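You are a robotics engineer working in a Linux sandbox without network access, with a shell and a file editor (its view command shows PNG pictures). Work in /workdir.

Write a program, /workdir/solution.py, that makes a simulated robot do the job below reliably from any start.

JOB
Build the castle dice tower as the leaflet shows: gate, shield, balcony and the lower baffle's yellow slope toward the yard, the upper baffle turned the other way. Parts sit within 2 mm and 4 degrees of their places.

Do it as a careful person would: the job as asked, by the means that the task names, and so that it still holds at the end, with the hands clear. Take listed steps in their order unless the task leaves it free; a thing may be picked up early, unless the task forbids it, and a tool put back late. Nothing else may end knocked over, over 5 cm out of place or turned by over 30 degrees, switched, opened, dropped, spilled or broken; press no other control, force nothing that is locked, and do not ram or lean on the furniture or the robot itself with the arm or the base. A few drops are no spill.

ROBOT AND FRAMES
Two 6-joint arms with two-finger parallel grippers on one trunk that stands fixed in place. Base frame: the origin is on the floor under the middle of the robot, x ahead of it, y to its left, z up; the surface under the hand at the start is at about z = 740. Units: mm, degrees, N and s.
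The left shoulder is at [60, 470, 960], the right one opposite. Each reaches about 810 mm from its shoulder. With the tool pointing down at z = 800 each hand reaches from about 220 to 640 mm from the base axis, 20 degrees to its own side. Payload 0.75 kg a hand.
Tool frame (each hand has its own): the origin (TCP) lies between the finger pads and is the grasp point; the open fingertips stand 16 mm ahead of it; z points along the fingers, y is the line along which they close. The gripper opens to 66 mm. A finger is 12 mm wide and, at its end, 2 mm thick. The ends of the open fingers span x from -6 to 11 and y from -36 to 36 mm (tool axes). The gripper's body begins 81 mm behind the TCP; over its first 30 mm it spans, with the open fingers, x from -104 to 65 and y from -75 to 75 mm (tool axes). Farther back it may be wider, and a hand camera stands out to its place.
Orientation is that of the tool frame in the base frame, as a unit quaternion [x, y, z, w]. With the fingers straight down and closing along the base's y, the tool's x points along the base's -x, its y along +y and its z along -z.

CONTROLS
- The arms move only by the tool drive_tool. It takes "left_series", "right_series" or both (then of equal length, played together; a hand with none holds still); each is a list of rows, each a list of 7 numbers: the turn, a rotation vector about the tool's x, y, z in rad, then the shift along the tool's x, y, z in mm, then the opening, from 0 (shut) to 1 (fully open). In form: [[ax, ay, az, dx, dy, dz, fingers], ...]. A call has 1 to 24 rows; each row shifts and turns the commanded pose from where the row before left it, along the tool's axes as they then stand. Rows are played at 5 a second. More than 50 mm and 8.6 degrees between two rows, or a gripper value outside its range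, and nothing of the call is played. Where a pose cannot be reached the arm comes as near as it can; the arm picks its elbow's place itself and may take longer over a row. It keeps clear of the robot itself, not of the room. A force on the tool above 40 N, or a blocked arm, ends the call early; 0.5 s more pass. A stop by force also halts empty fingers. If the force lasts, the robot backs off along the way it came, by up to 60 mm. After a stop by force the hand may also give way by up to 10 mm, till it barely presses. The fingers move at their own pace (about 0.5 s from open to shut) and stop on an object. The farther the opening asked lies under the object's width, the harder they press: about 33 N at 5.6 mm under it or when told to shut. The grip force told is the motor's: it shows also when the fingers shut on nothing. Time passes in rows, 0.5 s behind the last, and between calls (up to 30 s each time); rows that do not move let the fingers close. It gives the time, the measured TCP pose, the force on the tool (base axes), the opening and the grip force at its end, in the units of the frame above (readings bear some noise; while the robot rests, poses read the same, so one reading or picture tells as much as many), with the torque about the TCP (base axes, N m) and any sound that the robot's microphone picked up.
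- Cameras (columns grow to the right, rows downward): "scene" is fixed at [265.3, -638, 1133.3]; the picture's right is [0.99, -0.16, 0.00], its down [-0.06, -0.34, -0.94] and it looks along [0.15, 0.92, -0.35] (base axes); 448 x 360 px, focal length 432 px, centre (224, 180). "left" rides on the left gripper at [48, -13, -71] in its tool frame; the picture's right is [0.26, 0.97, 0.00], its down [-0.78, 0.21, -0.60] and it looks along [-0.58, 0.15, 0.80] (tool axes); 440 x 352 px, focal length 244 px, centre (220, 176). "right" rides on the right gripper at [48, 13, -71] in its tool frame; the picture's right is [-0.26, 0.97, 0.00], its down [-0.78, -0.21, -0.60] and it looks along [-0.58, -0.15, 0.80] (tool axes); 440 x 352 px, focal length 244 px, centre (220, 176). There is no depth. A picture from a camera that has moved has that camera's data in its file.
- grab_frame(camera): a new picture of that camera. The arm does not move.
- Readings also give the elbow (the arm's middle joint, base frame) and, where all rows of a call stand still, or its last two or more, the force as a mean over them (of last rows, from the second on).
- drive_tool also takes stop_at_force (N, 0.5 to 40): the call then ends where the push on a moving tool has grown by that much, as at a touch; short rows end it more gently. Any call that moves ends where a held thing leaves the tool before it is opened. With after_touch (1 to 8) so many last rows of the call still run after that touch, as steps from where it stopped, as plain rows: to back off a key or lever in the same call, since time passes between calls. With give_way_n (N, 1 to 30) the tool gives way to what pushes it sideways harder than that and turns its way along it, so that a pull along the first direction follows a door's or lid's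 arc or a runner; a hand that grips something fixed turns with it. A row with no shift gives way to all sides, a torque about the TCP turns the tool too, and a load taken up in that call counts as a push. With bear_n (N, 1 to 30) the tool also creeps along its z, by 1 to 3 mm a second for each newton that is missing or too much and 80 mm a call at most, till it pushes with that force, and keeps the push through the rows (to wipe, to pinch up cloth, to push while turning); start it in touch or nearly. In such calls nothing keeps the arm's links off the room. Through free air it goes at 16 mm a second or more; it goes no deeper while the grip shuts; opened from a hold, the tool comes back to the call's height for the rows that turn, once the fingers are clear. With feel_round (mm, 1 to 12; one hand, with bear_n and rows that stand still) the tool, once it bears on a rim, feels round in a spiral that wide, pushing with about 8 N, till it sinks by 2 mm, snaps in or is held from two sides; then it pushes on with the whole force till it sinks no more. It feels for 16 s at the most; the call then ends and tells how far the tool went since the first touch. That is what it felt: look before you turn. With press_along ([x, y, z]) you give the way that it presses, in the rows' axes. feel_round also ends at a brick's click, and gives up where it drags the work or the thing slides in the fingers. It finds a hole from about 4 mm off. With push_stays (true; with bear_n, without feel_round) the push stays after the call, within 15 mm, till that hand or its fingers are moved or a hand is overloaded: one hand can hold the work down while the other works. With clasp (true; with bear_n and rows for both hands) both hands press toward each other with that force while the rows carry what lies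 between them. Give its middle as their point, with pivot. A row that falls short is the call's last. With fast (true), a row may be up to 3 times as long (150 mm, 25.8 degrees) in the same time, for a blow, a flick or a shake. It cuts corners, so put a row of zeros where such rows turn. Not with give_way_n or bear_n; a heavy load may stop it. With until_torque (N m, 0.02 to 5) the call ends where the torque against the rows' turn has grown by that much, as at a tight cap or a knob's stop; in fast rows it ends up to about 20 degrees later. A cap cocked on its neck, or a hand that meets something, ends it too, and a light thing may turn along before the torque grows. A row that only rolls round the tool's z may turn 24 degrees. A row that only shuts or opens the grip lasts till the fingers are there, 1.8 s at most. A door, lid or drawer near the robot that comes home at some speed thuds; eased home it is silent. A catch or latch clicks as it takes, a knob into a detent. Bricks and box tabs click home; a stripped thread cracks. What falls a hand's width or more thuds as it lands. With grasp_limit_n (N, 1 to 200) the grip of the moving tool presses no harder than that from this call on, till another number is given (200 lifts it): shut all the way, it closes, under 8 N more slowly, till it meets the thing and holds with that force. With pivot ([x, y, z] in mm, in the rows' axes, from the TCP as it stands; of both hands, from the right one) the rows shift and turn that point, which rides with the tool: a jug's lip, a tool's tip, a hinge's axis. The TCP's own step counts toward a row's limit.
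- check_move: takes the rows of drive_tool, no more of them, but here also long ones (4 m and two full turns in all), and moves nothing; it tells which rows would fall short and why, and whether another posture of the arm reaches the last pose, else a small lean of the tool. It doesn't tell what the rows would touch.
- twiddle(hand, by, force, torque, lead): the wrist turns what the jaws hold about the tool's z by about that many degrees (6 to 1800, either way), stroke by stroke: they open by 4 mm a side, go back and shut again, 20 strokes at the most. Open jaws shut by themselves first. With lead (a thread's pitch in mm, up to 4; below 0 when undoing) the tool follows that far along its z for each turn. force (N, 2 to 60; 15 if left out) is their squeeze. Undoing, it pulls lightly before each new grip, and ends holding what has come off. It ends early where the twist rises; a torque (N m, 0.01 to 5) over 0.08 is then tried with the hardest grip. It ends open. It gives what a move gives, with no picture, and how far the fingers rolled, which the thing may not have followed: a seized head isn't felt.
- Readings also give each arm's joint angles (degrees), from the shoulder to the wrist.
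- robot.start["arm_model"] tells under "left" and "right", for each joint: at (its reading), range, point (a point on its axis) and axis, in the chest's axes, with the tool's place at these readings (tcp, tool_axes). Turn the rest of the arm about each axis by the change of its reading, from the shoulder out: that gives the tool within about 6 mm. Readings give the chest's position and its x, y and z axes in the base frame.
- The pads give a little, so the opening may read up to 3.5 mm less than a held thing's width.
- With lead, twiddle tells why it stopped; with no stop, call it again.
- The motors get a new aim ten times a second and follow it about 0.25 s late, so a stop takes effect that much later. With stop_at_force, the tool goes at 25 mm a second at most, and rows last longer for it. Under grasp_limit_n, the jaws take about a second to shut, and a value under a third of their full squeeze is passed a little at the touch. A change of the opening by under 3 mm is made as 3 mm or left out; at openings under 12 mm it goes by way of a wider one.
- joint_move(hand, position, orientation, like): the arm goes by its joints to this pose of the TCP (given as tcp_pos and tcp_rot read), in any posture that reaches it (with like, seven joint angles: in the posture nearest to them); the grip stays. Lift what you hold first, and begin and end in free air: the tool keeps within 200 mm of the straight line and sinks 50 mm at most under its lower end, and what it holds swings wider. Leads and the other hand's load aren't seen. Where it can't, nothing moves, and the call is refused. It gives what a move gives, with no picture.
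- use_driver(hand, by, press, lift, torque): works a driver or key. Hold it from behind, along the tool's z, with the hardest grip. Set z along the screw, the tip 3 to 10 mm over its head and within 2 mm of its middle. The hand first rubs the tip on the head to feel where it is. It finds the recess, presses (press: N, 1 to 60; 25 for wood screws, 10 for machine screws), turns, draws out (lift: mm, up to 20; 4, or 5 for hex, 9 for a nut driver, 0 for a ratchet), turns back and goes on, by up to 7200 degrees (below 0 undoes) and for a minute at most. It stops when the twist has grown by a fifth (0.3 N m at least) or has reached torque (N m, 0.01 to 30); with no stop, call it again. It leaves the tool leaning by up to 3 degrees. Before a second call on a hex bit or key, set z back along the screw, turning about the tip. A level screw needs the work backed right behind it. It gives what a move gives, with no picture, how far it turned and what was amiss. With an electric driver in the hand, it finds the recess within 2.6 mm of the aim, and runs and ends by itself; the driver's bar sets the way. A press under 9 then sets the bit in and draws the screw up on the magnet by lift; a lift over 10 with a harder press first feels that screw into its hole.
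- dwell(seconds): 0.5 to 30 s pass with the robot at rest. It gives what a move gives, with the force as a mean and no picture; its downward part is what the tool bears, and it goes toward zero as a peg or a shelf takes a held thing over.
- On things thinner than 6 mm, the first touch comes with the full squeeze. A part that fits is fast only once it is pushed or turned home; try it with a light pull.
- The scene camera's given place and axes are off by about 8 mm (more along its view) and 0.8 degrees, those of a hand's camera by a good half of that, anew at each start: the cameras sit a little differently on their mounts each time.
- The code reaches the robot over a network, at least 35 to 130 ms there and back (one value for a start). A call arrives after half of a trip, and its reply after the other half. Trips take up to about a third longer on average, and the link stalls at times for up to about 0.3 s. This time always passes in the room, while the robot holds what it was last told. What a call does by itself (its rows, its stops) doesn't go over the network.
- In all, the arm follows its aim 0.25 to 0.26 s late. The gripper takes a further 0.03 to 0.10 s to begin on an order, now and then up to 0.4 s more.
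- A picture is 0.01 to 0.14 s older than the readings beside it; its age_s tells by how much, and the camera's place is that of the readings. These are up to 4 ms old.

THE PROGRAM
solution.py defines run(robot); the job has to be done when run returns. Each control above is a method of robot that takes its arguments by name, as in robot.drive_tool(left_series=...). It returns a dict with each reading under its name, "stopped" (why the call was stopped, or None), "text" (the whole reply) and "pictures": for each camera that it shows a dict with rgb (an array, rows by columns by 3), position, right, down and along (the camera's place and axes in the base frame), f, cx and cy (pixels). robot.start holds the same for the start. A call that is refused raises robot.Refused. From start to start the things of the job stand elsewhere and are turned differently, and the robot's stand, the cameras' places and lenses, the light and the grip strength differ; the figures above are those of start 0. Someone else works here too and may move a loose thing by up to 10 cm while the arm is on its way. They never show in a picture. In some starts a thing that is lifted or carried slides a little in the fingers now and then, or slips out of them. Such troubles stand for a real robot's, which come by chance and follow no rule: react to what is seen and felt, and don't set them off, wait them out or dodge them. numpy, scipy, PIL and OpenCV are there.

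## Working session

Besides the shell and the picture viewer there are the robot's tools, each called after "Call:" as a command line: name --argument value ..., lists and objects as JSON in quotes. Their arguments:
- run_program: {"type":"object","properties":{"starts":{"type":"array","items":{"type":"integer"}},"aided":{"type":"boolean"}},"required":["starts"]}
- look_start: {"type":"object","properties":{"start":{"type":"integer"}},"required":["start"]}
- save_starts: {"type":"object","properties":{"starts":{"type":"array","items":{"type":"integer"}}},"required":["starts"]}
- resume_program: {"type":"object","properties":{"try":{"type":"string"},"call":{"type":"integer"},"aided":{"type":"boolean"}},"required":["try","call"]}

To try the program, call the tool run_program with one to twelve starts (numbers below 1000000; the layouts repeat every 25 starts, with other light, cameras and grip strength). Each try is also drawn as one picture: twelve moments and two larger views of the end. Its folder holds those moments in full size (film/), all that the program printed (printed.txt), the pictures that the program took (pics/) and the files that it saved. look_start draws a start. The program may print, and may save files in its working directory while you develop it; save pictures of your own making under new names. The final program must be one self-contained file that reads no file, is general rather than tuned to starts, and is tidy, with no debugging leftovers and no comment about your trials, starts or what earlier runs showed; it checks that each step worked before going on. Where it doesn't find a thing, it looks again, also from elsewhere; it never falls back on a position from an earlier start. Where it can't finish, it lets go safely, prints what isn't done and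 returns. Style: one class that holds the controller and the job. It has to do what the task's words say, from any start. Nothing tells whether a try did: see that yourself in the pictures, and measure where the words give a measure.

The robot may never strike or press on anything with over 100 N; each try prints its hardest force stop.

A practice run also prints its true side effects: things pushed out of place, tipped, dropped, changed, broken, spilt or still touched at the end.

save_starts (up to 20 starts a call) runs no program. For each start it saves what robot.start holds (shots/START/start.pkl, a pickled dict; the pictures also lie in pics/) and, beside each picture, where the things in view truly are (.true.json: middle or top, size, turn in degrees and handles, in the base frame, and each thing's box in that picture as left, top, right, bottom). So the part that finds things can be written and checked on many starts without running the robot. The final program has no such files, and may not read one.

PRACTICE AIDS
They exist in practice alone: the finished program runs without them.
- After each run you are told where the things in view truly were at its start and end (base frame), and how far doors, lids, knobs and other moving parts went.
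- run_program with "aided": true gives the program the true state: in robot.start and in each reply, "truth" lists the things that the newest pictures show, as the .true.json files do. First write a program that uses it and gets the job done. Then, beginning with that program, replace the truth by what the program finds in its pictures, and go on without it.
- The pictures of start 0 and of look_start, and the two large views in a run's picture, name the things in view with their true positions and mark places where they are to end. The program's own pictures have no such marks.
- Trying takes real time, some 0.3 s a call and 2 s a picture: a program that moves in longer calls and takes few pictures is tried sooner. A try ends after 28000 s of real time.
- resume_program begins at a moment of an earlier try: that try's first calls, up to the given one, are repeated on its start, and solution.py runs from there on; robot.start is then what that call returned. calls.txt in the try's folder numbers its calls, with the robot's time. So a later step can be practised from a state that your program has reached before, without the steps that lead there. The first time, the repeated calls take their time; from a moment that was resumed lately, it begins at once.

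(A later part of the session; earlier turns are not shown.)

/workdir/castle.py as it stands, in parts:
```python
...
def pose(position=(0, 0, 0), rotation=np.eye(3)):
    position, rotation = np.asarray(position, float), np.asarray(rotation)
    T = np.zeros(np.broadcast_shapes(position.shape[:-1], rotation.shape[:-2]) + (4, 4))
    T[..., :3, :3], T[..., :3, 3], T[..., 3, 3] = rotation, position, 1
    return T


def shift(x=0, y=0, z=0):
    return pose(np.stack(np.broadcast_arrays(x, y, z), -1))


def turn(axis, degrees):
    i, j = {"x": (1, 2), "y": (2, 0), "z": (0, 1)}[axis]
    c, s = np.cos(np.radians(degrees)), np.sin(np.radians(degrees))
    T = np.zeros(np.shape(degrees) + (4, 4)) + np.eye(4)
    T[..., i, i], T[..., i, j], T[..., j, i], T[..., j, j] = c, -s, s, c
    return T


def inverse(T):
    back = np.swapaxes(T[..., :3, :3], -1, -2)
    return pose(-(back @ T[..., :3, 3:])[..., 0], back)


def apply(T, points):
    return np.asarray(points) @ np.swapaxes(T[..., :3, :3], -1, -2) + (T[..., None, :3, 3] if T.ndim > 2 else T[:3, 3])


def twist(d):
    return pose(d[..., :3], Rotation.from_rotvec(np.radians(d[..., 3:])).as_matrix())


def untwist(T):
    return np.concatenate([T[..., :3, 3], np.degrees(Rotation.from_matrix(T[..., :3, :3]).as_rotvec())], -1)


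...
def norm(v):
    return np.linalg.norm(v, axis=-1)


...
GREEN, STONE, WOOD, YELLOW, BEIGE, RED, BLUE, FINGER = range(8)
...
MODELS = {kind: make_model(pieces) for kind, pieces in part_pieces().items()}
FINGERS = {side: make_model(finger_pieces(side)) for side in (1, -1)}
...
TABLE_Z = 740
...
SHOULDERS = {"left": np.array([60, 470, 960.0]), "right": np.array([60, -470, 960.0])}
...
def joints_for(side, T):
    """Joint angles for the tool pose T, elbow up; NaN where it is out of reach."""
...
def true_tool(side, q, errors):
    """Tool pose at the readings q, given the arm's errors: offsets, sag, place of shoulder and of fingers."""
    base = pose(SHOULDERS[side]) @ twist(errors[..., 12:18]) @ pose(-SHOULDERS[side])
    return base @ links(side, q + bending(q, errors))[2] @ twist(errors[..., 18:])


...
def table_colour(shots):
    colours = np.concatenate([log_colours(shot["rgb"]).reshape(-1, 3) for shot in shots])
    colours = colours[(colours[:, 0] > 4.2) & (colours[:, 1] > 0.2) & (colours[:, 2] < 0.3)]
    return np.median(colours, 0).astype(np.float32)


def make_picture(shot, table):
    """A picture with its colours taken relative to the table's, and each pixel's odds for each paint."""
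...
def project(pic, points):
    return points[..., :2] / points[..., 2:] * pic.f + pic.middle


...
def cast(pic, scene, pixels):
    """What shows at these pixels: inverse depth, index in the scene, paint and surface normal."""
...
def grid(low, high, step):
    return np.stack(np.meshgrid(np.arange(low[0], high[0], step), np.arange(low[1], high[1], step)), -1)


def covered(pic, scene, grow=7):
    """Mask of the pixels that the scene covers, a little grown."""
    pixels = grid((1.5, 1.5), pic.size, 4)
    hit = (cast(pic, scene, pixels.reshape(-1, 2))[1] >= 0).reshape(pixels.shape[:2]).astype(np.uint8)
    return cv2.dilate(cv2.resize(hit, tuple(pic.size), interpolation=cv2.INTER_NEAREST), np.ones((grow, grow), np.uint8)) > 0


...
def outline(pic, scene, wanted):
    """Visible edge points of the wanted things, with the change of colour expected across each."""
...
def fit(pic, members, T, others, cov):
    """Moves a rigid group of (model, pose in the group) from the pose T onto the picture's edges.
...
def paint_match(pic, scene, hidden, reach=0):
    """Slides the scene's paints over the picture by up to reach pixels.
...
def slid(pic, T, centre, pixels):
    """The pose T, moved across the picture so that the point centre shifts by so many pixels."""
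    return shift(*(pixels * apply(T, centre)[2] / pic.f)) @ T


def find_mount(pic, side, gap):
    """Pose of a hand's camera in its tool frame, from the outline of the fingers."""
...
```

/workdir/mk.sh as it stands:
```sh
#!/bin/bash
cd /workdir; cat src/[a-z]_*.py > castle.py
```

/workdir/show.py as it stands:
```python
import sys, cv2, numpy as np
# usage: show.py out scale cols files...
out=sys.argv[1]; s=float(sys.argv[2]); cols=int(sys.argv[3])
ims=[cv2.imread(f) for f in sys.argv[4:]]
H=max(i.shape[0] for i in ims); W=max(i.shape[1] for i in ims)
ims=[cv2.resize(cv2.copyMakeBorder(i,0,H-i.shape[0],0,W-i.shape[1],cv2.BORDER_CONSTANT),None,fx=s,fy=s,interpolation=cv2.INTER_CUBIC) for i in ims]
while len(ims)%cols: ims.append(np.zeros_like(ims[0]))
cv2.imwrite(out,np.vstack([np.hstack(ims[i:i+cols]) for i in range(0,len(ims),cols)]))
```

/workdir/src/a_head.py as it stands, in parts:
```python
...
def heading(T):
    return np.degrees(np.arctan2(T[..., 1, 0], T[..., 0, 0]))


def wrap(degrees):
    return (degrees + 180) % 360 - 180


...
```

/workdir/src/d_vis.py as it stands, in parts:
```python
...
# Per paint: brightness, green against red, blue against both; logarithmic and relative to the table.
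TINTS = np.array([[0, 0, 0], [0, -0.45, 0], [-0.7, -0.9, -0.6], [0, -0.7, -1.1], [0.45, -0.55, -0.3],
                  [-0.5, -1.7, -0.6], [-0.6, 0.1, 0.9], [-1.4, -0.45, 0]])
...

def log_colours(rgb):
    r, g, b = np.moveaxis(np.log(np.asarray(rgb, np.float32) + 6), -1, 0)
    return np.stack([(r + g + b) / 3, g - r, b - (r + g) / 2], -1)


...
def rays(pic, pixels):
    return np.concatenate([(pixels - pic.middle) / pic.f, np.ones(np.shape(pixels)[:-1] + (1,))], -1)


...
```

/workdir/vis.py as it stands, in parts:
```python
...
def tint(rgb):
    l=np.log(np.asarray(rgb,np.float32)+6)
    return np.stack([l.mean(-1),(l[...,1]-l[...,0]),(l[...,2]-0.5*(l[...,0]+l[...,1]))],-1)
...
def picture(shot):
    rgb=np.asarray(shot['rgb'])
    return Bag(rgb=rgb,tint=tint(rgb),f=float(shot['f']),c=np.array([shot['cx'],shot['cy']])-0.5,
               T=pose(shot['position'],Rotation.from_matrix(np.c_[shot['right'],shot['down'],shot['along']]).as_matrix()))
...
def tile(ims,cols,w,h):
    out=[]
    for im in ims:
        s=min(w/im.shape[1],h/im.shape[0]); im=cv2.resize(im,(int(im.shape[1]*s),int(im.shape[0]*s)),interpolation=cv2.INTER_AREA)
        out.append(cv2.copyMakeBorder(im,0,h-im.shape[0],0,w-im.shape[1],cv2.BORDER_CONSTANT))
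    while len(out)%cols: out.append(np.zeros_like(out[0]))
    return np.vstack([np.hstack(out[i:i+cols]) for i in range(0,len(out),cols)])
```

```bash
cd /workdir/src; cat > e_est.py <<'E'
# ---------------------------------------------------------------- the controller and the job

ARM_DOUBT = np.r_[1.5, 1.5, 1.5, 2, 2, 2, 0, 0.7, 0.7, 0, 0.7, 0, 2, 2, 2, 0.2, 0.2, 0.2, 1, 1, 1, 0.4, 0.4, 0.4]
ON_TABLE = np.array([1, 1, 0.005, 0.002, 0.002, 0.3])


class Castle:
    def __init__(self, robot):
        self.robot, self.reading = robot, robot.start
        self.arms = {side: Bag(side=side, slot=slice(24 * k, 24 * k + 24), errors=np.zeros(24), held=None)
                     for k, side in enumerate(SHOULDERS)}
        self.cov = np.diag(np.tile(ARM_DOUBT, 2) ** 2)
        self.bodies = []

    # ------------------------------------------------------------ estimating

    def camera(self, pic, errors=None):
        return true_tool(pic.arm.side, pic.q, pic.arm.errors if errors is None else errors) @ pic.arm.mount

    def add_body(self, kind, T, doubt):
        body = Bag(kind=kind, T=T, members=[(MODELS[kind], np.eye(4))], slot=slice(len(self.cov), len(self.cov) + 6), seen=0)
        self.cov = np.pad(self.cov, (0, 6))
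        self.bodies.append(body)
        self.loosen(body, doubt)
        return body

    def loosen(self, body, doubt):
        """Admits that a body may have moved by so much along and about the base's axes."""
        axes = np.kron(np.eye(2), body.T[:3, :3])
        self.cov[body.slot, body.slot] += axes.T @ np.diag(np.square(doubt)) @ axes

    def scenery(self, pic, but=None):
        """The hand and the other bodies as the picture's camera should see them."""
        view = inverse(self.camera(pic))
        pic.up = view[:3, 2]
        return pic.hand + [(m, view @ body.T @ place) for body in self.bodies if body is not but for m, place in body.members]

    def observe(self, pic, body, members=None):
        """Updates the estimate from a body's edges. True: found; False: it isn't there; None: can't tell."""
        members = members or body.members
        arm, T = pic.arm, inverse(self.camera(pic)) @ body.T
        centre = apply(members[-1][1], members[-1][0].centre)
        distance = norm(apply(T, centre))
        if distance > 520 or apply(T, centre)[2] < 0.5 * distance:
            return None
        H = np.zeros((6, len(self.cov)))
        H[:, arm.slot] = untwist(inverse(self.camera(pic, arm.errors + 0.01 * np.eye(24)) @ T) @ body.T).T / 0.01
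        H[:, body.slot] = np.eye(6)
        shake = untwist(inverse(T) @ twist(np.diag([0.25, 0.25, 0.25, 0.06, 0.06, 0.06])) @ T)
        noise = shake.T @ shake + np.diag(np.square([0.15, 0.15, 0.3, 0.3, 0.3, 0.15])) * (distance / 130) ** 2
        doubt = H @ self.cov @ H.T

        others = self.scenery(pic, body) + [(m, T @ place) for m, place in body.members if not any(m is n and place is p for n, p in members)]
        hidden = pic.hand_mask | covered(pic, [(m, P) for m, P in others[len(pic.hand):] if norm(apply(P, m.centre)) < distance], 3)
        reach = min(45, 3 * np.sqrt(np.linalg.eigvalsh(doubt[:3, :3])[-1]) * pic.f / distance)
        match = paint_match(pic, [(m, T @ place) for m, place in members], hidden, reach if reach > 6 else 0)
        body.match, body.fit = match, None
        if match.visible < max(120, 0.15 * match.area) or (reach > 6 and match.visible < 0.5 * match.area):
            return None
        if match.score < 0.3 * match.visible:
            return False
        found = body.fit = fit(pic, members, slid(pic, T, centre, match.shift), others, 2 * (doubt + noise))
        if found is None:
            return None
        if found.quality < 0.25:
            return False

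        damping = np.linalg.inv(np.eye(6) + found.info @ noise)
        info, pull = damping @ found.info, damping @ (found.pull + found.info @ untwist(inverse(T) @ found.T))
        gain = self.cov @ H.T @ np.linalg.inv(np.eye(6) + info @ doubt)
        change = gain @ pull
        body.surprise = H @ change
        self.cov -= gain @ info @ H @ self.cov
        self.cov = (self.cov + self.cov.T) / 2
        for other in self.arms.values():
            other.errors = other.errors + change[other.slot]
        for other in self.bodies:
            other.T = other.T @ twist(change[other.slot])
        body.seen += 1
        return True
E
cd /workdir; ./mk.sh; cat > h.py <<'E'
import os
os.environ['OMP_NUM_THREADS']=os.environ['OPENBLAS_NUM_THREADS']='1'
import pickle,json,glob,time,sys
import castle as C
from castle import *
cv2.setNumThreads(1)
np.set_printoptions(suppress=True,precision=2,linewidth=200)
NAME={'castle courtyard':'yard','beige ramp':'ramp','gate storey':'gate','baffle floor':'baffle','shield storey':'shield','balcony storey':'balcony','battlements':'crown','red roofed turret':'turret'}
def tposes(things):
    out=[]
    for t in things:
        if t['name'] in NAME:
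            n=NAME[t['name']]
            out.append((n,shift(*t['centre'][:2],t['foot_top_z'][0])@turn('z',t['yaw'])@shift(y=4.5*(n=='balcony'))))
    return out
def truth(s):
    th={}
    for f in glob.glob(f'/workdir/shots/{s%25}/pics/*.true.json'):
        for t in json.load(open(f))['things']: th[(t['name'],tuple(t['centre']))]=t
    return tposes(th.values())
def draw(pic,scene,wanted,scale=3,pad=14,gamma=0.75):
    e=outline(pic,scene,wanted)
    im=(255*(np.asarray(pic.rgb)[:,:,::-1]/255.)**gamma).astype(np.uint8)
    im=cv2.resize(im,None,fx=scale,fy=scale,interpolation=cv2.INTER_CUBIC)
    for u in (e.pixel+0.5)*scale-0.5: cv2.circle(im,(int(round(u[0]*4)),int(round(u[1]*4))),4,(255,0,255),-1,cv2.LINE_AA,2)
    if pad is not None and len(e.pixel):
        lo=np.maximum((e.pixel.min(0)-pad)*scale,0).astype(int); hi=((e.pixel.max(0)+pad)*scale).astype(int)
        im=im[lo[1]:hi[1],lo[0]:hi[0]]
    return cv2.rotate(im,cv2.ROTATE_180)
from vis import tile
def load(s,run='008'):
    L=pickle.load(open(f'/workdir/runs/{run}_start{s}/log.pkl','rb')); c=Castle(Bag(start=None)); pics=[]
    for side,arm in c.arms.items():
        ls=[l for l in L if l['cam']==side]
        arm.table=table_colour([l['pic'] for l in ls])
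        top=dict(ls[0]['pic'],rgb=np.max([l['pic']['rgb'] for l in ls],0))
        arm.mount=find_mount(make_picture(top,arm.table),side,66)
        for l in ls:
            pic=make_picture(l['pic'],arm.table); pic.arm=arm; pic.rgb=l['pic']['rgb']; r=l['read']
            pic.q=joints_for(side,pose(r[side+'_tcp_pos'],Rotation.from_quat(r[side+'_tcp_rot']).as_matrix()))
            pic.hand=[(FINGERS[k],inverse(arm.mount)@shift(y=k*33)) for k in(1,-1)]; pic.hand_mask=covered(pic,pic.hand)
            pics.append(pic)
    return c,pics
E
cat > t11.py <<'E'
from h import *
cols={}
for s in map(int,sys.argv[1:]):
    t0=time.time(); c,pics=load(s); t1=time.time()
    tr=truth(s)
    for n,T in tr: c.add_body(n,T,ON_TABLE*1)
    for ps in range(2):
        qs=[];res=[]
        if ps: c.cov[:48,:]=0; c.cov[:,:48]=0; c.cov[:48,:48]=np.diag(np.tile(ARM_DOUBT,2)**2)*0.3
        for pic in pics:
            view=inverse(c.camera(pic))
            for b in sorted(c.bodies,key=lambda b:norm((view@b.T)[:2,3])):
                r=c.observe(pic,b); res.append(r)
                if r: qs.append((b.fit.quality,b.match.score/b.match.visible,*np.abs(b.surprise)))
                if r and ps:
                    sc=c.scenery(pic); px=grid((0,0),pic.size,1.0).reshape(-1,2); T=inverse(c.camera(pic))@b.T
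                    cr=project(pic,apply(T,b.members[0][0].corners)); px=px[((px>cr.min(0)-4)&(px<cr.max(0)+4)).all(1)]
                    pt=cast(pic,sc,px)[2]; ok=~pic.hand_mask[px[:,1].astype(int),px[:,0].astype(int)]
                    for o in((1,0),(-1,0),(0,1),(0,-1)): ok&=cast(pic,sc,px+np.array(o)*1.0)[2]==pt
                    v=pic.tint[px[ok,1].astype(int),px[ok,0].astype(int)]
                    for k in range(7): cols.setdefault((k,s,pic.arm.side),[]).append(v[pt[ok]==k])
    qs=np.array(qs)
    print(s,'t %.1f %.1f'%(t1-t0,time.time()-t1),res.count(True),res.count(False),'q',qs[:,0].min().round(2),qs.mean(0))
    for a in c.arms.values(): print('   ',a.errors[[0,1,2,3,4,5,7,8,10]],a.errors[12:].round(1),a.table)
pickle.dump({k:np.vstack(v) for k,v in cols.items()},open(f'tmp/cols{sys.argv[1]}.pkl','wb'))
E
python t11.py 0 1 2 3 4 5 > tmp/o1 & python t11.py 6 7 8 9 10 11 > tmp/o2; wait; cat tmp/o1 tmp/o2
```

```text
0 t 1.3 6.7 37 5 q 0.39 [0.5  0.54 0.15 0.2  0.31 0.05 0.04 0.04]
    [ 0.63  0.05 -0.41 -1.38 -1.59  1.33 -0.14 -0.57 -0.09] [-8.2  0.1  0.2  0.2  0.1  0.   0.5  0.2 -0.1 -0.4 -0.2  0.1] [ 4.93  0.31 -0.  ]
    [ 0.36  0.06  0.18 -2.1   0.01 -1.56 -0.15 -0.09  0.04] [-1.   0.1  0.7 -0.   0.   0.  -0.1  0.5 -0.2 -0.1  0.1 -0.1] [4.94 0.35 0.05]
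1 t 1.8 5.6 36 7 q 0.29 [0.4  0.52 0.52 0.44 1.11 0.07 0.08 0.06]
    [-0.8  -0.42  0.44  2.66 -2.05  0.81  0.4  -1.43 -0.07] [-5.1 -0.9  3.9  0.4  0.3 -0.  -2.  -0.9 -0.9 -0.2  1.   0. ] [ 4.91  0.28 -0.06]
    [-1.24  0.17 -0.34  2.82  2.77 -1.09 -0.2   0.07  0.15] [ 3.2 -2.1  0.7 -0.1 -0.1 -0.  -0.4  0.2 -0.3 -0.1  0.4 -0. ] [ 4.98  0.27 -0.04]
2 t 1.2 6.2 36 5 q 0.38 [0.48 0.55 0.29 0.25 0.42 0.04 0.05 0.04]
    [ 0.34 -0.11  0.03 -0.92  0.59 -2.27 -0.28 -0.11 -0.12] [ 0.9  0.9  0.6 -0.1  0.3  0.  -0.2  0.3 -0.1 -0.   0.2 -0.1] [4.89 0.32 0.01]
    [-0.02 -0.29  0.58  0.45  0.34  5.11 -0.02 -0.13 -0.01] [ 1.7 -0.7  0.7 -0.1 -0.1 -0.  -0.1 -0.5 -0.2  0.   0.   0.2] [ 4.83  0.32 -0.01]
3 t 1.2 6.4 34 11 q 0.39 [0.49 0.52 0.41 0.32 0.73 0.07 0.05 0.05]
    [-0.73  0.53 -0.05  2.83 -0.55  1.12 -0.15 -0.25  0.07] [-1.9 -1.9  2.4  0.2 -0.2 -0.   0.9  0.2 -0.7  0.4  0.   0. ] [4.86 0.31 0.01]
    [ 0.06  0.22 -0.14 -1.26  0.03  0.25 -0.16 -0.3   0.01] [-2.4  1.   1.3  0.   0.1  0.  -0.2 -0.4 -0.3  0.   0.1  0. ] [5.05 0.32 0.02]
4 t 1.8 7.0 42 5 q 0.37 [0.49 0.54 0.28 0.23 0.4  0.04 0.05 0.05]
    [-0.54 -0.03 -0.14  1.36 -1.94  2.87 -0.15 -0.09  0.08] [-5.8  1.8 -0.6 -0.2  0.4 -0.   0.6 -0.2  0.1  0.1  0.2  0.1] [ 4.82  0.3  -0.06]
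    [-0.26 -0.06 -0.12  0.65 -1.33 -0.48 -0.07 -0.22 -0.01] [-5.  -1.3  1.  -0.1  0.2 -0.  -0.2  0.5 -0.3 -0.2  0.1 -0. ] [ 4.84  0.29 -0.04]
5 t 1.2 5.6 37 6 q 0.32 [0.44 0.53 0.33 0.26 0.64 0.04 0.05 0.05]
    [ 0.53  0.38 -0.45 -1.13  0.87  1.29 -0.28 -0.71 -0.01] [ 0.8  1.5  1.  -0.   0.1  0.   0.5 -0.7 -0.5  0.7  0.2  0.1] [ 4.79  0.33 -0.02]
    [-0.2   0.01 -0.19  0.62 -0.66  2.26 -0.38 -0.17 -0.18] [-2.9 -1.1  0.  -0.   0.1 -0.   0.   0.   0.   0.  -0.1  0.1] [ 4.89  0.29 -0.04]
6 t 1.3 8.1 45 2 q 0.32 [0.44 0.56 0.26 0.31 0.51 0.06 0.06 0.06]
    [-1.18 -0.53  0.88  2.13 -2.29 -1.15  0.34 -0.16  0.01] [-2.9 -0.2  0.1  0.1 -0.1 -0.  -0.   0.7 -0.  -0.4 -0.1 -0. ] [ 4.91  0.31 -0.03]
    [ 1.09 -0.07 -0.42 -2.48  2.63 -3.66  0.04  0.08 -0.24] [ 6.2  2.  -2.6 -0.1  0.   0.   0.4 -2.2  1.2  0.5 -0.3 -0.1] [ 4.93  0.3  -0.01]
7 t 1.6 6.3 36 12 q 0.31 [0.38 0.51 0.37 0.46 0.67 0.06 0.07 0.07]
    [-0.92  0.19 -0.38  3.5   0.32 -1.15 -0.   -0.44 -0.1 ] [-1.5 -2.7  1.6  0.3  0.1 -0.  -1.   0.1 -0.3 -0.3  0.5 -0. ] [ 4.97  0.27 -0.02]
    [-0.73 -0.93  1.38  2.29 -2.98 -1.99  0.32  0.01 -0.03] [-5.8 -1.6 -0.2 -0.2 -0.  -0.   0.5  0.4 -0.  -0.3 -0.3 -0.1] [ 5.09  0.29 -0.  ]
8 t 1.2 4.8 28 13 q 0.33 [0.44 0.52 0.48 0.4  0.81 0.09 0.06 0.1 ]
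    [-0.59 -0.07 -0.05  1.65 -2.25 -0.94  0.13  0.07  0.31] [-5.8  0.  -0.9  0.1  0.1 -0.  -0.2 -0.8  0.1 -0.1  0.  -0. ] [ 4.8   0.22 -0.19]
    [-0.62 -0.07  0.23  0.8   0.87  1.6   0.01  0.02  0.32] [ 1.4 -0.8  0.7 -0.1  0.  -0.  -0.4  0.7 -0.3 -0.1  0.3  0.1] [ 5.06  0.3  -0.06]
9 t 1.2 7.0 38 4 q 0.31 [0.39 0.54 0.47 0.36 0.61 0.07 0.07 0.08]
    [ 0.23 -0.41  0.33 -0.44 -2.11 -5.88  0.29 -0.15 -0.21] [-7.   0.5 -0.7  0.2  0.1  0.   0.4 -1.6 -0.2  0.1 -0.  -0.2] [4.92 0.32 0.  ]
    [-0.76 -0.28  1.02  2.1   0.98 -1.39 -0.09  0.02  0.06] [ 4.9 -0.1  0.2 -0.  -0.3 -0.  -0.  -0.3 -0.1 -0.  -0.  -0.1] [ 5.07  0.3  -0.02]
10 t 1.6 8.5 46 2 q 0.45 [0.54 0.58 0.19 0.26 0.39 0.04 0.03 0.05]
    [ 0.54  0.03 -0.12 -1.19 -1.28 -2.2  -0.1  -0.35  0.19] [-4.9  1.3  1.9 -0.1  0.4  0.  -0.  -1.  -0.6  0.3  0.1 -0.1] [ 4.66  0.31 -0.03]
    [ 0.62  0.06  0.18 -2.36 -1.24  1.89 -0.23 -0.28 -0.13] [-2.9  1.3 -0.5 -0.2 -0.   0.   0.3  1.   0.  -0.1 -0.1  0.1] [ 4.94  0.29 -0.02]
11 t 1.3 6.5 38 5 q 0.36 [0.44 0.54 0.28 0.36 0.63 0.05 0.05 0.04]
    [-0.87  1.28 -0.08  3.09  2.13  0.91 -0.36  0.02 -0.37] [ 7.2 -1.3  1.4 -0.1 -0.7 -0.   0.1 -0.6 -0.5  0.  -0.6  0.1] [4.93 0.32 0.  ]
    [-0.29 -0.2   0.39  0.37 -0.83  1.74 -0.03 -0.05 -0.02] [-1.6 -1.1 -0.  -0.1 -0.  -0.  -0.  -0.2  0.  -0.1 -0.   0.1] [ 5.01  0.32 -0.01]
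```

```bash
cd /workdir; python - <<'E'
from h import *
cols={**pickle.load(open('tmp/cols0.pkl','rb')),**pickle.load(open('tmp/cols6.pkl','rb'))}
for k,n in enumerate('GREEN STONE WOOD YELLOW BEIGE RED BLUE'.split()):
    vs=[v for (kk,s,h),v in cols.items() if kk==k and len(v)>30]
    med=np.array([np.median(v,0) for v in vs]); al=np.vstack([v[np.random.default_rng(0).integers(len(v),size=300)] for v in vs])
    print(n,len(vs),'med',np.median(med,0),'range',med.min(0),med.max(0),'pct5/95',np.percentile(al,5,0),np.percentile(al,95,0))
im=np.zeros((2,600,800,3),np.uint8)
col=[(0,200,0),(200,200,200),(0,80,160),(0,255,255),(255,0,255),(0,0,255),(255,100,0)]
for k in(0,1,2,3,4,5,6):
    vs=[v for (kk,s,h),v in cols.items() if kk==k and len(v)>30]; al=np.vstack([v[np.random.default_rng(0).integers(len(v),size=400)] for v in vs])
    for v in al:
        im[0,int(np.clip(300-v[2]*180,0,599)),int(np.clip(600+v[1]*300,0,799))]=col[k]
        im[1,int(np.clip(150-v[0]*180,0,599)),int(np.clip(600+v[1]*300,0,799))]=col[k]
cv2.imwrite('tmp/a.png',np.hstack(im))
E
```

```text
GREEN 24 med [-0.13 -0.   -0.  ] range [-0.26 -0.02 -0.01] [-0.06  0.01  0.  ] pct5/95 [-0.78 -0.08 -0.12] [0.13 0.15 0.02]
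STONE 24 med [-0.23 -0.31 -0.05] range [-0.37 -0.33 -0.06] [-0.12 -0.29 -0.05] pct5/95 [-0.97 -0.34 -0.1 ] [ 0.21 -0.23 -0.03]
WOOD 23 med [-0.82 -0.61 -0.51] range [-1.17 -0.63 -0.53] [-0.59 -0.59 -0.48] pct5/95 [-1.38 -0.71 -0.77] [-0.28 -0.44 -0.35]
YELLOW 22 med [ 0.06 -0.5  -0.95] range [-0.19 -0.52 -1.08] [ 0.24 -0.44 -0.68] pct5/95 [-0.29 -0.53 -1.1 ] [ 0.31 -0.41 -0.65]
BEIGE 17 med [ 0.39 -0.38 -0.25] range [-0.22 -0.41 -0.29] [ 0.48 -0.35 -0.18] pct5/95 [-0.27 -0.42 -0.31] [ 0.52 -0.33 -0.19]
RED 20 med [-0.54 -1.31 -0.63] range [-0.73 -1.4  -0.67] [-0.33 -0.94 -0.38] pct5/95 [-0.9  -1.43 -0.69] [-0.24 -0.8  -0.35]
BLUE 17 med [-0.76  0.1   0.66] range [-1.08 -0.09  0.47] [-0.53  0.24  0.78] pct5/95 [-1.41 -0.1   0.43] [-0.19  0.45  1.03]
```

View /workdir/tmp/a.png

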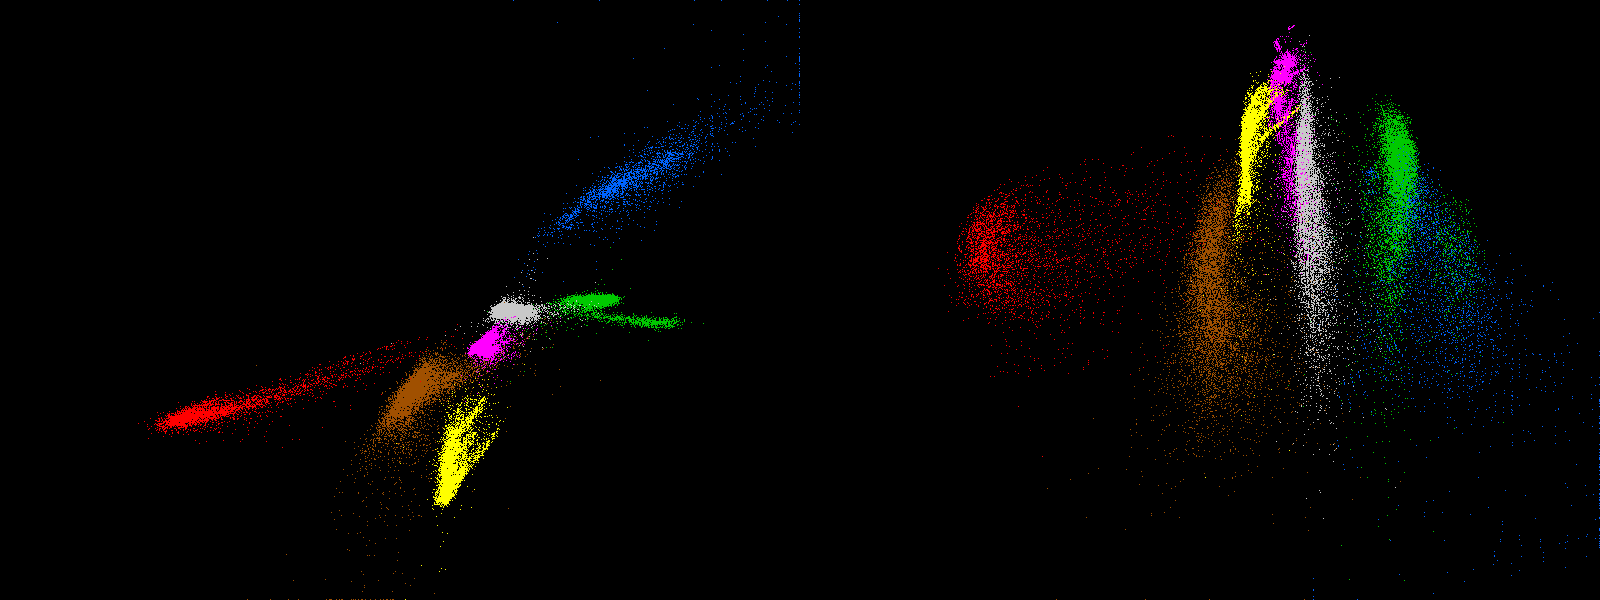

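```bash
cd /workdir/src; python - <<'E'
s=open('d_vis.py').read()
a=s.index('TINTS = np.array'); b=s.index('def log_colours')
s=s[:a]+'''TINTS = np.array([[-0.2, 0.02, -0.02], [-0.25, -0.3, -0.055], [-0.8, -0.6, -0.52], [0.05, -0.49, -0.92], [0.25, -0.38, -0.25],
                  [-0.55, -1.15, -0.55], [-0.75, 0.12, 0.62], [-1.4, -0.3, -0.05]])
TINT_SPREAD = np.array([[0.8, 0.07, 0.07], [0.8, 0.065, 0.06], [0.45, 0.1, 0.14], [0.35, 0.08, 0.17], [0.4, 0.06, 0.06],
                        [0.5, 0.22, 0.16], [0.6, 0.2, 0.2]])


'''+s[b:]
open('d_vis.py','w').write(s)
E
cat > e_est.py <<'E'
# ---------------------------------------------------------------- the controller and the job

ARM_DOUBT = np.r_[1, 0.8, 0.8, 2, 2, 2.5, 0, 0.3, 0.4, 0, 0.3, 0, 6, 2, 2, 0.15, 0.15, 0.1, 1, 1, 1, 0.4, 0.4, 0.4]
ON_TABLE = np.array([1, 1, 0.003, 0.002, 0.002, 0.3])
STOCK = dict(yard=1, ramp=1, gate=1, baffle=2, shield=1, balcony=1, crown=1, turret=1)
CELL, MAP_LOW, MAP_HIGH = 5, (100, -800), (1200, 800)
SLOTS = 20


class Castle:
    def __init__(self, robot):
        self.robot, self.reading = robot, robot.start
        self.arms = {side: Bag(side=side, slot=slice(24 * k, 24 * k + 24), errors=np.zeros(24), held=None)
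                     for k, side in enumerate(SHOULDERS)}
        self.cov = np.diag(np.r_[ARM_DOUBT, ARM_DOUBT, np.zeros(6 * SLOTS)] ** 2)
        self.bodies, self.pictures = [], []
        self.backdrop = None

    # ------------------------------------------------------------ estimating

    def camera(self, pic, errors=None):
        return true_tool(pic.arm.side, pic.q, pic.arm.errors if errors is None else errors) @ pic.arm.mount

    def add_body(self, kind, T, doubt):
        first = min(set(range(48, len(self.cov), 6)) - {body.slot.start for body in self.bodies})
        body = Bag(kind=kind, members=[(MODELS[kind], np.eye(4))], slot=slice(first, first + 6))
        self.bodies.append(body)
        self.reset(body, T, doubt)
        return body

    def forget(self, body):
        self.bodies = [other for other in self.bodies if other is not body]

    def reset(self, body, T, doubt):
        """Gives a body a new pose; pictures taken so far say nothing more about it."""
        body.T, body.since = T, len(self.pictures)
        self.cov[body.slot], self.cov[:, body.slot] = 0, 0
        self.loosen(body, doubt)

    def loosen(self, body, doubt):
        """Admits that a body may have moved by so much along and about the base's axes."""
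        axes = np.kron(np.eye(2), body.T[:3, :3])
        self.cov[body.slot, body.slot] += axes.T @ np.diag(np.square(doubt)) @ axes

    def scenery(self, pic, but=None):
        """The other bodies as the picture's camera should see them."""
        view = inverse(self.camera(pic))
        pic.up = view[:3, 2]
        return [(m, view @ body.T @ place) for body in self.bodies if body is not but for m, place in body.members]

    def hidden_from(self, pic, body):
        """Pixels where something else stands before a body."""
        distance = norm(apply(inverse(self.camera(pic)) @ body.T, body.members[-1][0].centre))
        return pic.hand_mask | covered(pic, [(m, T) for m, T in self.scenery(pic, body) if norm(apply(T, m.centre)) < distance], 3)

    def measure(self, pic, body, top=9, hidden=None):
        """Fits a body, or its topmost members, to a picture. The verdict is "found", "absent" or "unseen"."""
        arm, T = pic.arm, inverse(self.camera(pic)) @ body.T
        members = body.members[-top:]
        centre = apply(members[-1][1], members[-1][0].centre)
        distance = norm(apply(T, centre))
        m = Bag(verdict="unseen", H=np.zeros((6, len(self.cov))))
        if distance > 520 or apply(T, centre)[2] < 0.5 * distance:
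            return m
        m.H[:, arm.slot] = untwist(inverse(self.camera(pic, arm.errors + 0.01 * np.eye(24)) @ T) @ body.T).T / 0.01
        m.H[:, body.slot] = np.eye(6)
        shake = untwist(inverse(T) @ twist(np.diag([0.25, 0.25, 0.25, 0.06, 0.06, 0.06])) @ T)
        m.noise = shake.T @ shake + np.diag(np.square([0.15, 0.15, 0.3, 0.3, 0.3, 0.15])) * (distance / 130) ** 2
        m.doubt = m.H @ self.cov @ m.H.T

        hidden = self.hidden_from(pic, body) if hidden is None else hidden
        reach = min(45, 3 * np.sqrt(np.linalg.eigvalsh(m.doubt[:3, :3])[-1]) * pic.f / distance)
        reach *= reach > 6
        match = paint_match(pic, [(model, T @ place) for model, place in members], hidden, reach)
        if match.visible < max(100, (0.5 if reach else 0.15) * match.area):
            return m
        if match.score < 0.3 * match.visible:
            m.verdict = "absent"
            return m
        others = pic.hand + self.scenery(pic, body) + [(model, T @ place) for model, place in body.members[:-top]]
        m.fit = fit(pic, members, slid(pic, T, centre, match.shift), others, 2 * (m.doubt + m.noise))
        if m.fit:
            m.match = paint_match(pic, [(model, m.fit.T @ place) for model, place in members], hidden)
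            m.offset = untwist(inverse(T) @ m.fit.T)
            m.verdict = "found" if m.fit.quality > 0.25 and m.match.score > 0.5 * m.match.visible else "absent"
        return m

    def absorb(self, m):
        """Kalman update of arms and bodies from one fit."""
        damping = np.linalg.inv(np.eye(6) + m.fit.info @ m.noise)
        info, pull = damping @ m.fit.info, damping @ (m.fit.pull + m.fit.info @ m.offset)
        gain = self.cov @ m.H.T @ np.linalg.inv(np.eye(6) + info @ m.doubt)
        change = gain @ pull
        self.cov -= gain @ info @ m.H @ self.cov
        self.cov = (self.cov + self.cov.T) / 2
        for arm in self.arms.values():
            arm.errors = arm.errors + change[arm.slot]
        for body in self.bodies:
            body.T = body.T @ twist(change[body.slot])

    def observe(self, pic, body, top=9):
        m = self.measure(pic, body, top)
        if m.verdict == "found":
            self.absorb(m)
        return m.verdict

    def observe_all(self, pic):
        view = inverse(self.camera(pic))
        return [(body, self.observe(pic, body)) for body in sorted(self.bodies, key=lambda body: norm((view @ body.T)[:2, 3]))]

    # ------------------------------------------------------------ finding the parts

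    def ground(self, pic, pixels, height=0):
        """Where the pixels' rays come down to this height over the table."""
        camera = self.camera(pic)
        ray = rays(pic, pixels) @ camera[:3, :3].T
        return camera[:3, 3] + ray * (TABLE_Z + height - camera[2, 3]) / np.minimum(ray[..., 2:], -1e-3)

    def blobs(self, pic):
        """Patches on the table that nothing known explains, and the mask of what is explained."""
        hidden = pic.hand_mask | covered(pic, self.scenery(pic), 9)
        places = self.ground(pic, grid((0, 0), pic.size, 1))
        if self.backdrop is not None:
            hidden |= on_map(self.backdrop, places) > 0
        solid = cv2.morphologyEx(((pic.odds[GREEN] < 0.5) & ~hidden).astype(np.uint8), cv2.MORPH_CLOSE, np.ones((3, 3), np.uint8))
        count, labels, stats, middles = cv2.connectedComponentsWithStats(solid)
        found = []
        for k in range(1, count):
            mask, centre = labels == k, self.ground(pic, middles[k], 15)
            distance = norm(centre - self.camera(pic)[:3, 3])
            area = stats[k, cv2.CC_STAT_AREA] * (distance / pic.f) ** 2
            if np.ptp(places[mask], axis=0).max() > 300 or not (200 < centre[0] < 860 and abs(centre[1]) < 680):
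                hidden |= mask
            elif area > 180 and distance < 480:
                found.append(Bag(mask=mask, centre=centre, distance=distance, area=area))
        return sorted(found, key=lambda blob: blob.distance), hidden

    def identify(self, pic, blob, hidden, kinds):
        """Tries each kind of part in each heading on a blob and adds the one that explains it."""
        view, pixels = inverse(self.camera(pic)), blob.mask.sum()
        paints = pic.odds[:, blob.mask].mean(1)
        guesses = []
        for kind in kinds:
            model = MODELS[kind]
            if paints[np.unique(model.paint)].sum() < 0.55 or not 0.15 < blob.area / (4 * model.half[:2].prod()) < 3.5:
                continue
            for yaw in range(0, 1 if kind == "turret" else 360, 12):
                T = shift(*blob.centre[:2], TABLE_Z) @ turn("z", yaw) @ shift(*-model.centre[:2])
                match = paint_match(pic, [(model, view @ T)], hidden, 0.5 * model.half.max() * pic.f / blob.distance)
                if match.visible > 0.6 * match.area:
                    centre = apply(T, model.centre)
                    moved = self.ground(pic, project(pic, apply(view, centre)) + match.shift, centre[2] - TABLE_Z)
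                    guesses.append((match.score - 0.3 * (match.area - match.visible), kind, yaw, pose(moved - centre) @ T))
        tried, best = [], None
        for score, kind, yaw, T in sorted(guesses, key=lambda guess: -guess[0]):
            if score < 0.3 * pixels or len(tried) == 5:
                break
            if any(kind == other and abs(wrap(yaw - angle)) < 30 for other, angle in tried):
                continue
            tried.append((kind, yaw))
            body = self.add_body(kind, T, ON_TABLE * [3, 3, 1, 1, 1, 16])
            m = self.measure(pic, body, hidden=hidden)
            self.forget(body)
            if m.verdict == "found" and m.match.visible > 0.7 * m.match.area and m.match.score > 0.6 * max(pixels, m.match.visible):
                merit = m.match.score / pixels + m.fit.quality
                if m.fit.quality > 0.33 and (best is None or merit > best[0]):
                    best = merit, kind, T, m
        if best is None:
            return None
        _, kind, T, m = best
        body = self.add_body(kind, T, ON_TABLE * 40)
        m.doubt = m.H @ self.cov @ m.H.T
        self.absorb(m)
        body.since = next(k for k, other in enumerate(self.pictures) if other is pic)
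        return body

    def discover(self, pic, kinds):
        blobs, hidden = self.blobs(pic)
        for blob in blobs:
            if covered(pic, self.scenery(pic), 5)[blob.mask].mean() < 0.3:
                self.identify(pic, blob, hidden, kinds)

    def review(self, body, kinds):
        """Weighs kind and front of a body over its best pictures; gives the lead over the runner-up and the support."""
        shots = []
        for pic in self.pictures[body.since:]:
            view, hidden = inverse(self.camera(pic)), self.hidden_from(pic, body)
            shots.append((paint_match(pic, [(MODELS[body.kind], view @ body.T)], hidden).visible, pic, view, hidden))
        shots = [shot for shot in sorted(shots, key=lambda shot: -shot[0])[:6] if shot[0] > 0]
        ranking = []
        for kind in kinds:
            if abs(MODELS[kind].half[0] - MODELS[body.kind].half[0]) < 4:
                for yaw in range(0, 1 if kind == "turret" else 360, 90):
                    T = body.T @ turn("z", yaw)
                    ranking.append((sum(paint_match(pic, [(MODELS[kind], view @ T)], hidden, 1).score
                                        for _, pic, view, hidden in shots), kind, yaw))
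        ranking.sort(reverse=True)
        score, body.kind, yaw = ranking[0]
        body.members, body.T = [(MODELS[body.kind], np.eye(4))], body.T @ turn("z", yaw)
        if yaw:
            self.loosen(body, ON_TABLE * 3)
        body.lead = score - (ranking[1][0] if len(ranking) > 1 else 0)
        body.support = score / max(1, sum(shot[0] for shot in shots))

    def map_table(self):
        """Where the table is bare in the pictures, and where the leaflet and other big things stand."""
        cells = grid(MAP_LOW, MAP_HIGH, CELL)
        points = np.concatenate([cells, np.full(cells.shape[:2] + (1,), TABLE_Z)], -1)
        green, seen = np.zeros(cells.shape[:2]), np.zeros(cells.shape[:2])
        for pic in self.pictures:
            local = apply(inverse(self.camera(pic)), points)
            at = np.where(local[..., 2:] > 20, project(pic, local), -9).astype(np.float32)
            clear = cv2.remap((~pic.hand_mask).astype(np.uint8), at[..., 0], at[..., 1], cv2.INTER_NEAREST)
            green += clear * (cv2.remap(pic.odds[GREEN], at[..., 0], at[..., 1], cv2.INTER_LINEAR) > 0.7)
            seen += clear
        bare = (green > 0.25 * seen).astype(np.uint8)
        bare = cv2.morphologyEx(bare, cv2.MORPH_OPEN, np.ones((3, 3), np.uint8))
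        count, labels, stats, _ = cv2.connectedComponentsWithStats(bare)
        table = labels == 1 + stats[1:, cv2.CC_STAT_AREA].argmax()
        for body in self.bodies:
            model = MODELS[body.kind]
            table |= (np.abs(apply(inverse(body.T), points) - model.centre)[..., :2] < model.half[:2] + 12).all(-1)
        backdrop = cv2.morphologyEx((~table).astype(np.uint8), cv2.MORPH_OPEN, np.ones((27, 27), np.uint8))
        self.backdrop = cv2.dilate(backdrop, np.ones((7, 7), np.uint8)) & ~table
        self.room = CELL * cv2.distanceTransform(1 - self.backdrop, cv2.DIST_L2, 5)
        tall = self.backdrop & (seen > 0) & (cells[..., 0] > 560)
        self.headroom = CELL * cv2.distanceTransform(1 - tall, cv2.DIST_L2, 5)

    def take_stock(self):
        """Finds the parts in all pictures so far; gives the kinds still missing."""
        for pic in self.pictures:
            self.observe_all(pic)
            self.discover(pic, STOCK)
        for body in self.bodies:
            body.since = 0
            self.review(body, STOCK)
        for kind, count in STOCK.items():
            alike = sorted((body for body in self.bodies if body.kind == kind), key=lambda body: -body.support)
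            for k, body in enumerate(alike):
                if k >= count or body.support < 0.5:
                    self.forget(body)
        self.map_table()
        return [kind for kind, count in STOCK.items() if sum(body.kind == kind for body in self.bodies) < count]
E
cat >> d_vis.py <<'E'
def on_map(values, points):
    column, row = np.moveaxis(np.nan_to_num((points[..., :2] - MAP_LOW) / CELL + 0.5).clip(0, 9999).astype(int), -1, 0)
    return values[np.minimum(row, len(values) - 1), np.minimum(column, values.shape[1] - 1)]


E
cd /workdir; ./mk.sh; cat > t12.py <<'E'
from h import *
maps=[]
for s in map(int,sys.argv[1:]):
    c,pics=load(s); c.pictures=pics; t0=time.time()
    miss=c.take_stock(); t1=time.time(); out=[]
    if miss: print('first miss',miss); miss=c.take_stock()
    for b in c.bodies:
        n,T=min(truth(s),key=lambda t:norm(t[1][:2,3]-b.T[:2,3]))
        dy=wrap(heading(b.T)-heading(T))*(n!='turret'); d=norm(T[:2,3]-b.T[:2,3])
        out.append(f"{'!!'+n if n!=b.kind or abs(dy)>5 else ''}{b.kind[:4]} {d:.0f}/{dy:.0f} l{b.lead:.0f} s{b.support:.2f}")
    print(s,'%.0fs'%(t1-t0),miss,' | '.join(out),flush=True)
    im=np.dstack([np.minimum(c.room,255),np.minimum(c.headroom*4,255),c.backdrop*128]).astype(np.uint8)
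    for b in c.bodies: cv2.circle(im,tuple(((b.T[:2,3]-MAP_LOW)/CELL).astype(int)),5,(0,0,255),1)
    cv2.imwrite(f'tmp/map{s}.png',im[::-1])
E
python t12.py 0 1 2 3 4 5 > tmp/o1 2>&1 & python t12.py 6 7 8 9 10 11 > tmp/o2 2>&1; wait; cat tmp/o1 tmp/o2; python show.py tmp/a.png 1.3 6 tmp/map{0,1,2,3,4,5,6,7,8,9,10,11}.png
```

```text
first miss ['ramp', 'baffle']
0 14s ['ramp'] baff 3/-0 l3724 s0.84 | yard 4/0 l32278 s0.92 | gate 4/-1 l805 s0.91 | balc 4/-0 l537 s0.89 | turr 4/0 l854 s0.78 | crow 3/-1 l344 s0.83 | shie 4/-1 l206 s0.89 | baff 4/-1 l3980 s0.83
first miss ['turret']
1 11s ['turret'] gate 5/-0 l1395 s0.92 | baff 5/0 l4017 s0.79 | crow 5/-1 l674 s0.87 | yard 5/0 l26805 s0.92 | ramp 5/0 l1008 s0.89 | shie 3/-0 l170 s0.90 | baff 2/0 l5132 s0.81 | balc 3/-1 l404 s0.89
2 14s [] gate 10/-1 l771 s0.93 | ramp 12/-1 l1143 s0.88 | shie 13/-1 l187 s0.90 | balc 15/-1 l703 s0.89 | yard 13/-1 l29706 s0.93 | baff 14/-1 l1853 s0.79 | crow 16/-1 l235 s0.77 | baff 14/-2 l941 s0.80 | turr 18/0 l719 s0.70
3 11s [] gate 8/1 l2325 s0.90 | baff 9/1 l4265 s0.82 | ramp 9/1 l2650 s0.89 | yard 7/0 l38391 s0.89 | balc 4/0 l566 s0.87 | shie 7/1 l4 s0.90 | baff 8/1 l1479 s0.75 | turr 6/0 l954 s0.65 | crow 7/-0 l134 s0.68
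4 11s [] gate 7/1 l1729 s0.90 | ramp 6/1 l1978 s0.93 | baff 7/-0 l1492 s0.82 | yard 7/1 l38452 s0.92 | baff 8/1 l4697 s0.79 | turr 7/-0 l914 s0.76 | shie 9/0 l177 s0.88 | balc 10/0 l9 s0.89 | crow 8/0 l276 s0.76
first miss ['baffle']
5 11s ['baffle'] baff 5/1 l3712 s0.79 | yard 5/-0 l26236 s0.88 | gate 4/-0 l668 s0.92 | ramp 5/-0 l1550 s0.89 | crow 5/1 l266 s0.84 | turr 4/-0 l1206 s0.77 | balc 6/1 l650 s0.90 | shie 5/0 l183 s0.90
6 13s [] gate 8/0 l1753 s0.94 | baff 7/-0 l3099 s0.79 | baff 5/-1 l4046 s0.81 | shie 5/0 l169 s0.91 | yard 6/-1 l29491 s0.93 | turr 7/0 l1061 s0.78 | balc 3/-1 l249 s0.89 | ramp 5/-0 l3576 s0.89 | crow 7/-1 l385 s0.87
7 13s [] gate 9/0 l1262 s0.89 | crow 8/1 l421 s0.81 | balc 10/0 l886 s0.87 | turr 8/0 l1869 s0.79 | yard 9/1 l17657 s0.87 | baff 10/0 l5393 s0.83 | shie 10/0 l209 s0.85 | baff 10/0 l2031 s0.73 | ramp 7/-0 l1204 s0.58
8 10s [] ramp 5/-1 l899 s0.62 | gate 7/1 l1662 s0.92 | baff 7/-0 l958 s0.73 | yard 4/-0 l23447 s0.92 | shie 3/-0 l133 s0.87 | baff 4/0 l5316 s0.76 | balc 3/0 l772 s0.86 | turr 3/0 l975 s0.71 | crow 2/-0 l289 s0.76
9 11s [] gate 5/-1 l1241 s0.93 | yard 6/-1 l30969 s0.92 | shie 5/-0 l185 s0.89 | baff 6/-1 l5036 s0.83 | ramp 6/0 l1562 s0.93 | baff 8/-0 l945 s0.74 | balc 7/-1 l684 s0.90 | turr 5/0 l1057 s0.74 | crow 6/-1 l191 s0.81
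10 12s [] baff 7/-0 l4911 s0.82 | baff 6/-1 l3978 s0.83 | shie 6/-0 l178 s0.89 | gate 5/-1 l1616 s0.92 | yard 5/-0 l34373 s0.90 | ramp 7/0 l1569 s0.92 | crow 6/-1 l318 s0.79 | turr 5/-0 l721 s0.76 | balc 6/-0 l1471 s0.90
11 13s [] ramp 16/1 l2677 s0.93 | yard 12/1 l33262 s0.91 | crow 12/1 l282 s0.85 | gate 13/1 l631 s0.92 | balc 8/1 l270 s0.91 | turr 9/-0 l963 s0.78 | shie 7/1 l231 s0.90 | baff 15/2 l4839 s0.80 | baff 14/1 l4118 s0.80
```

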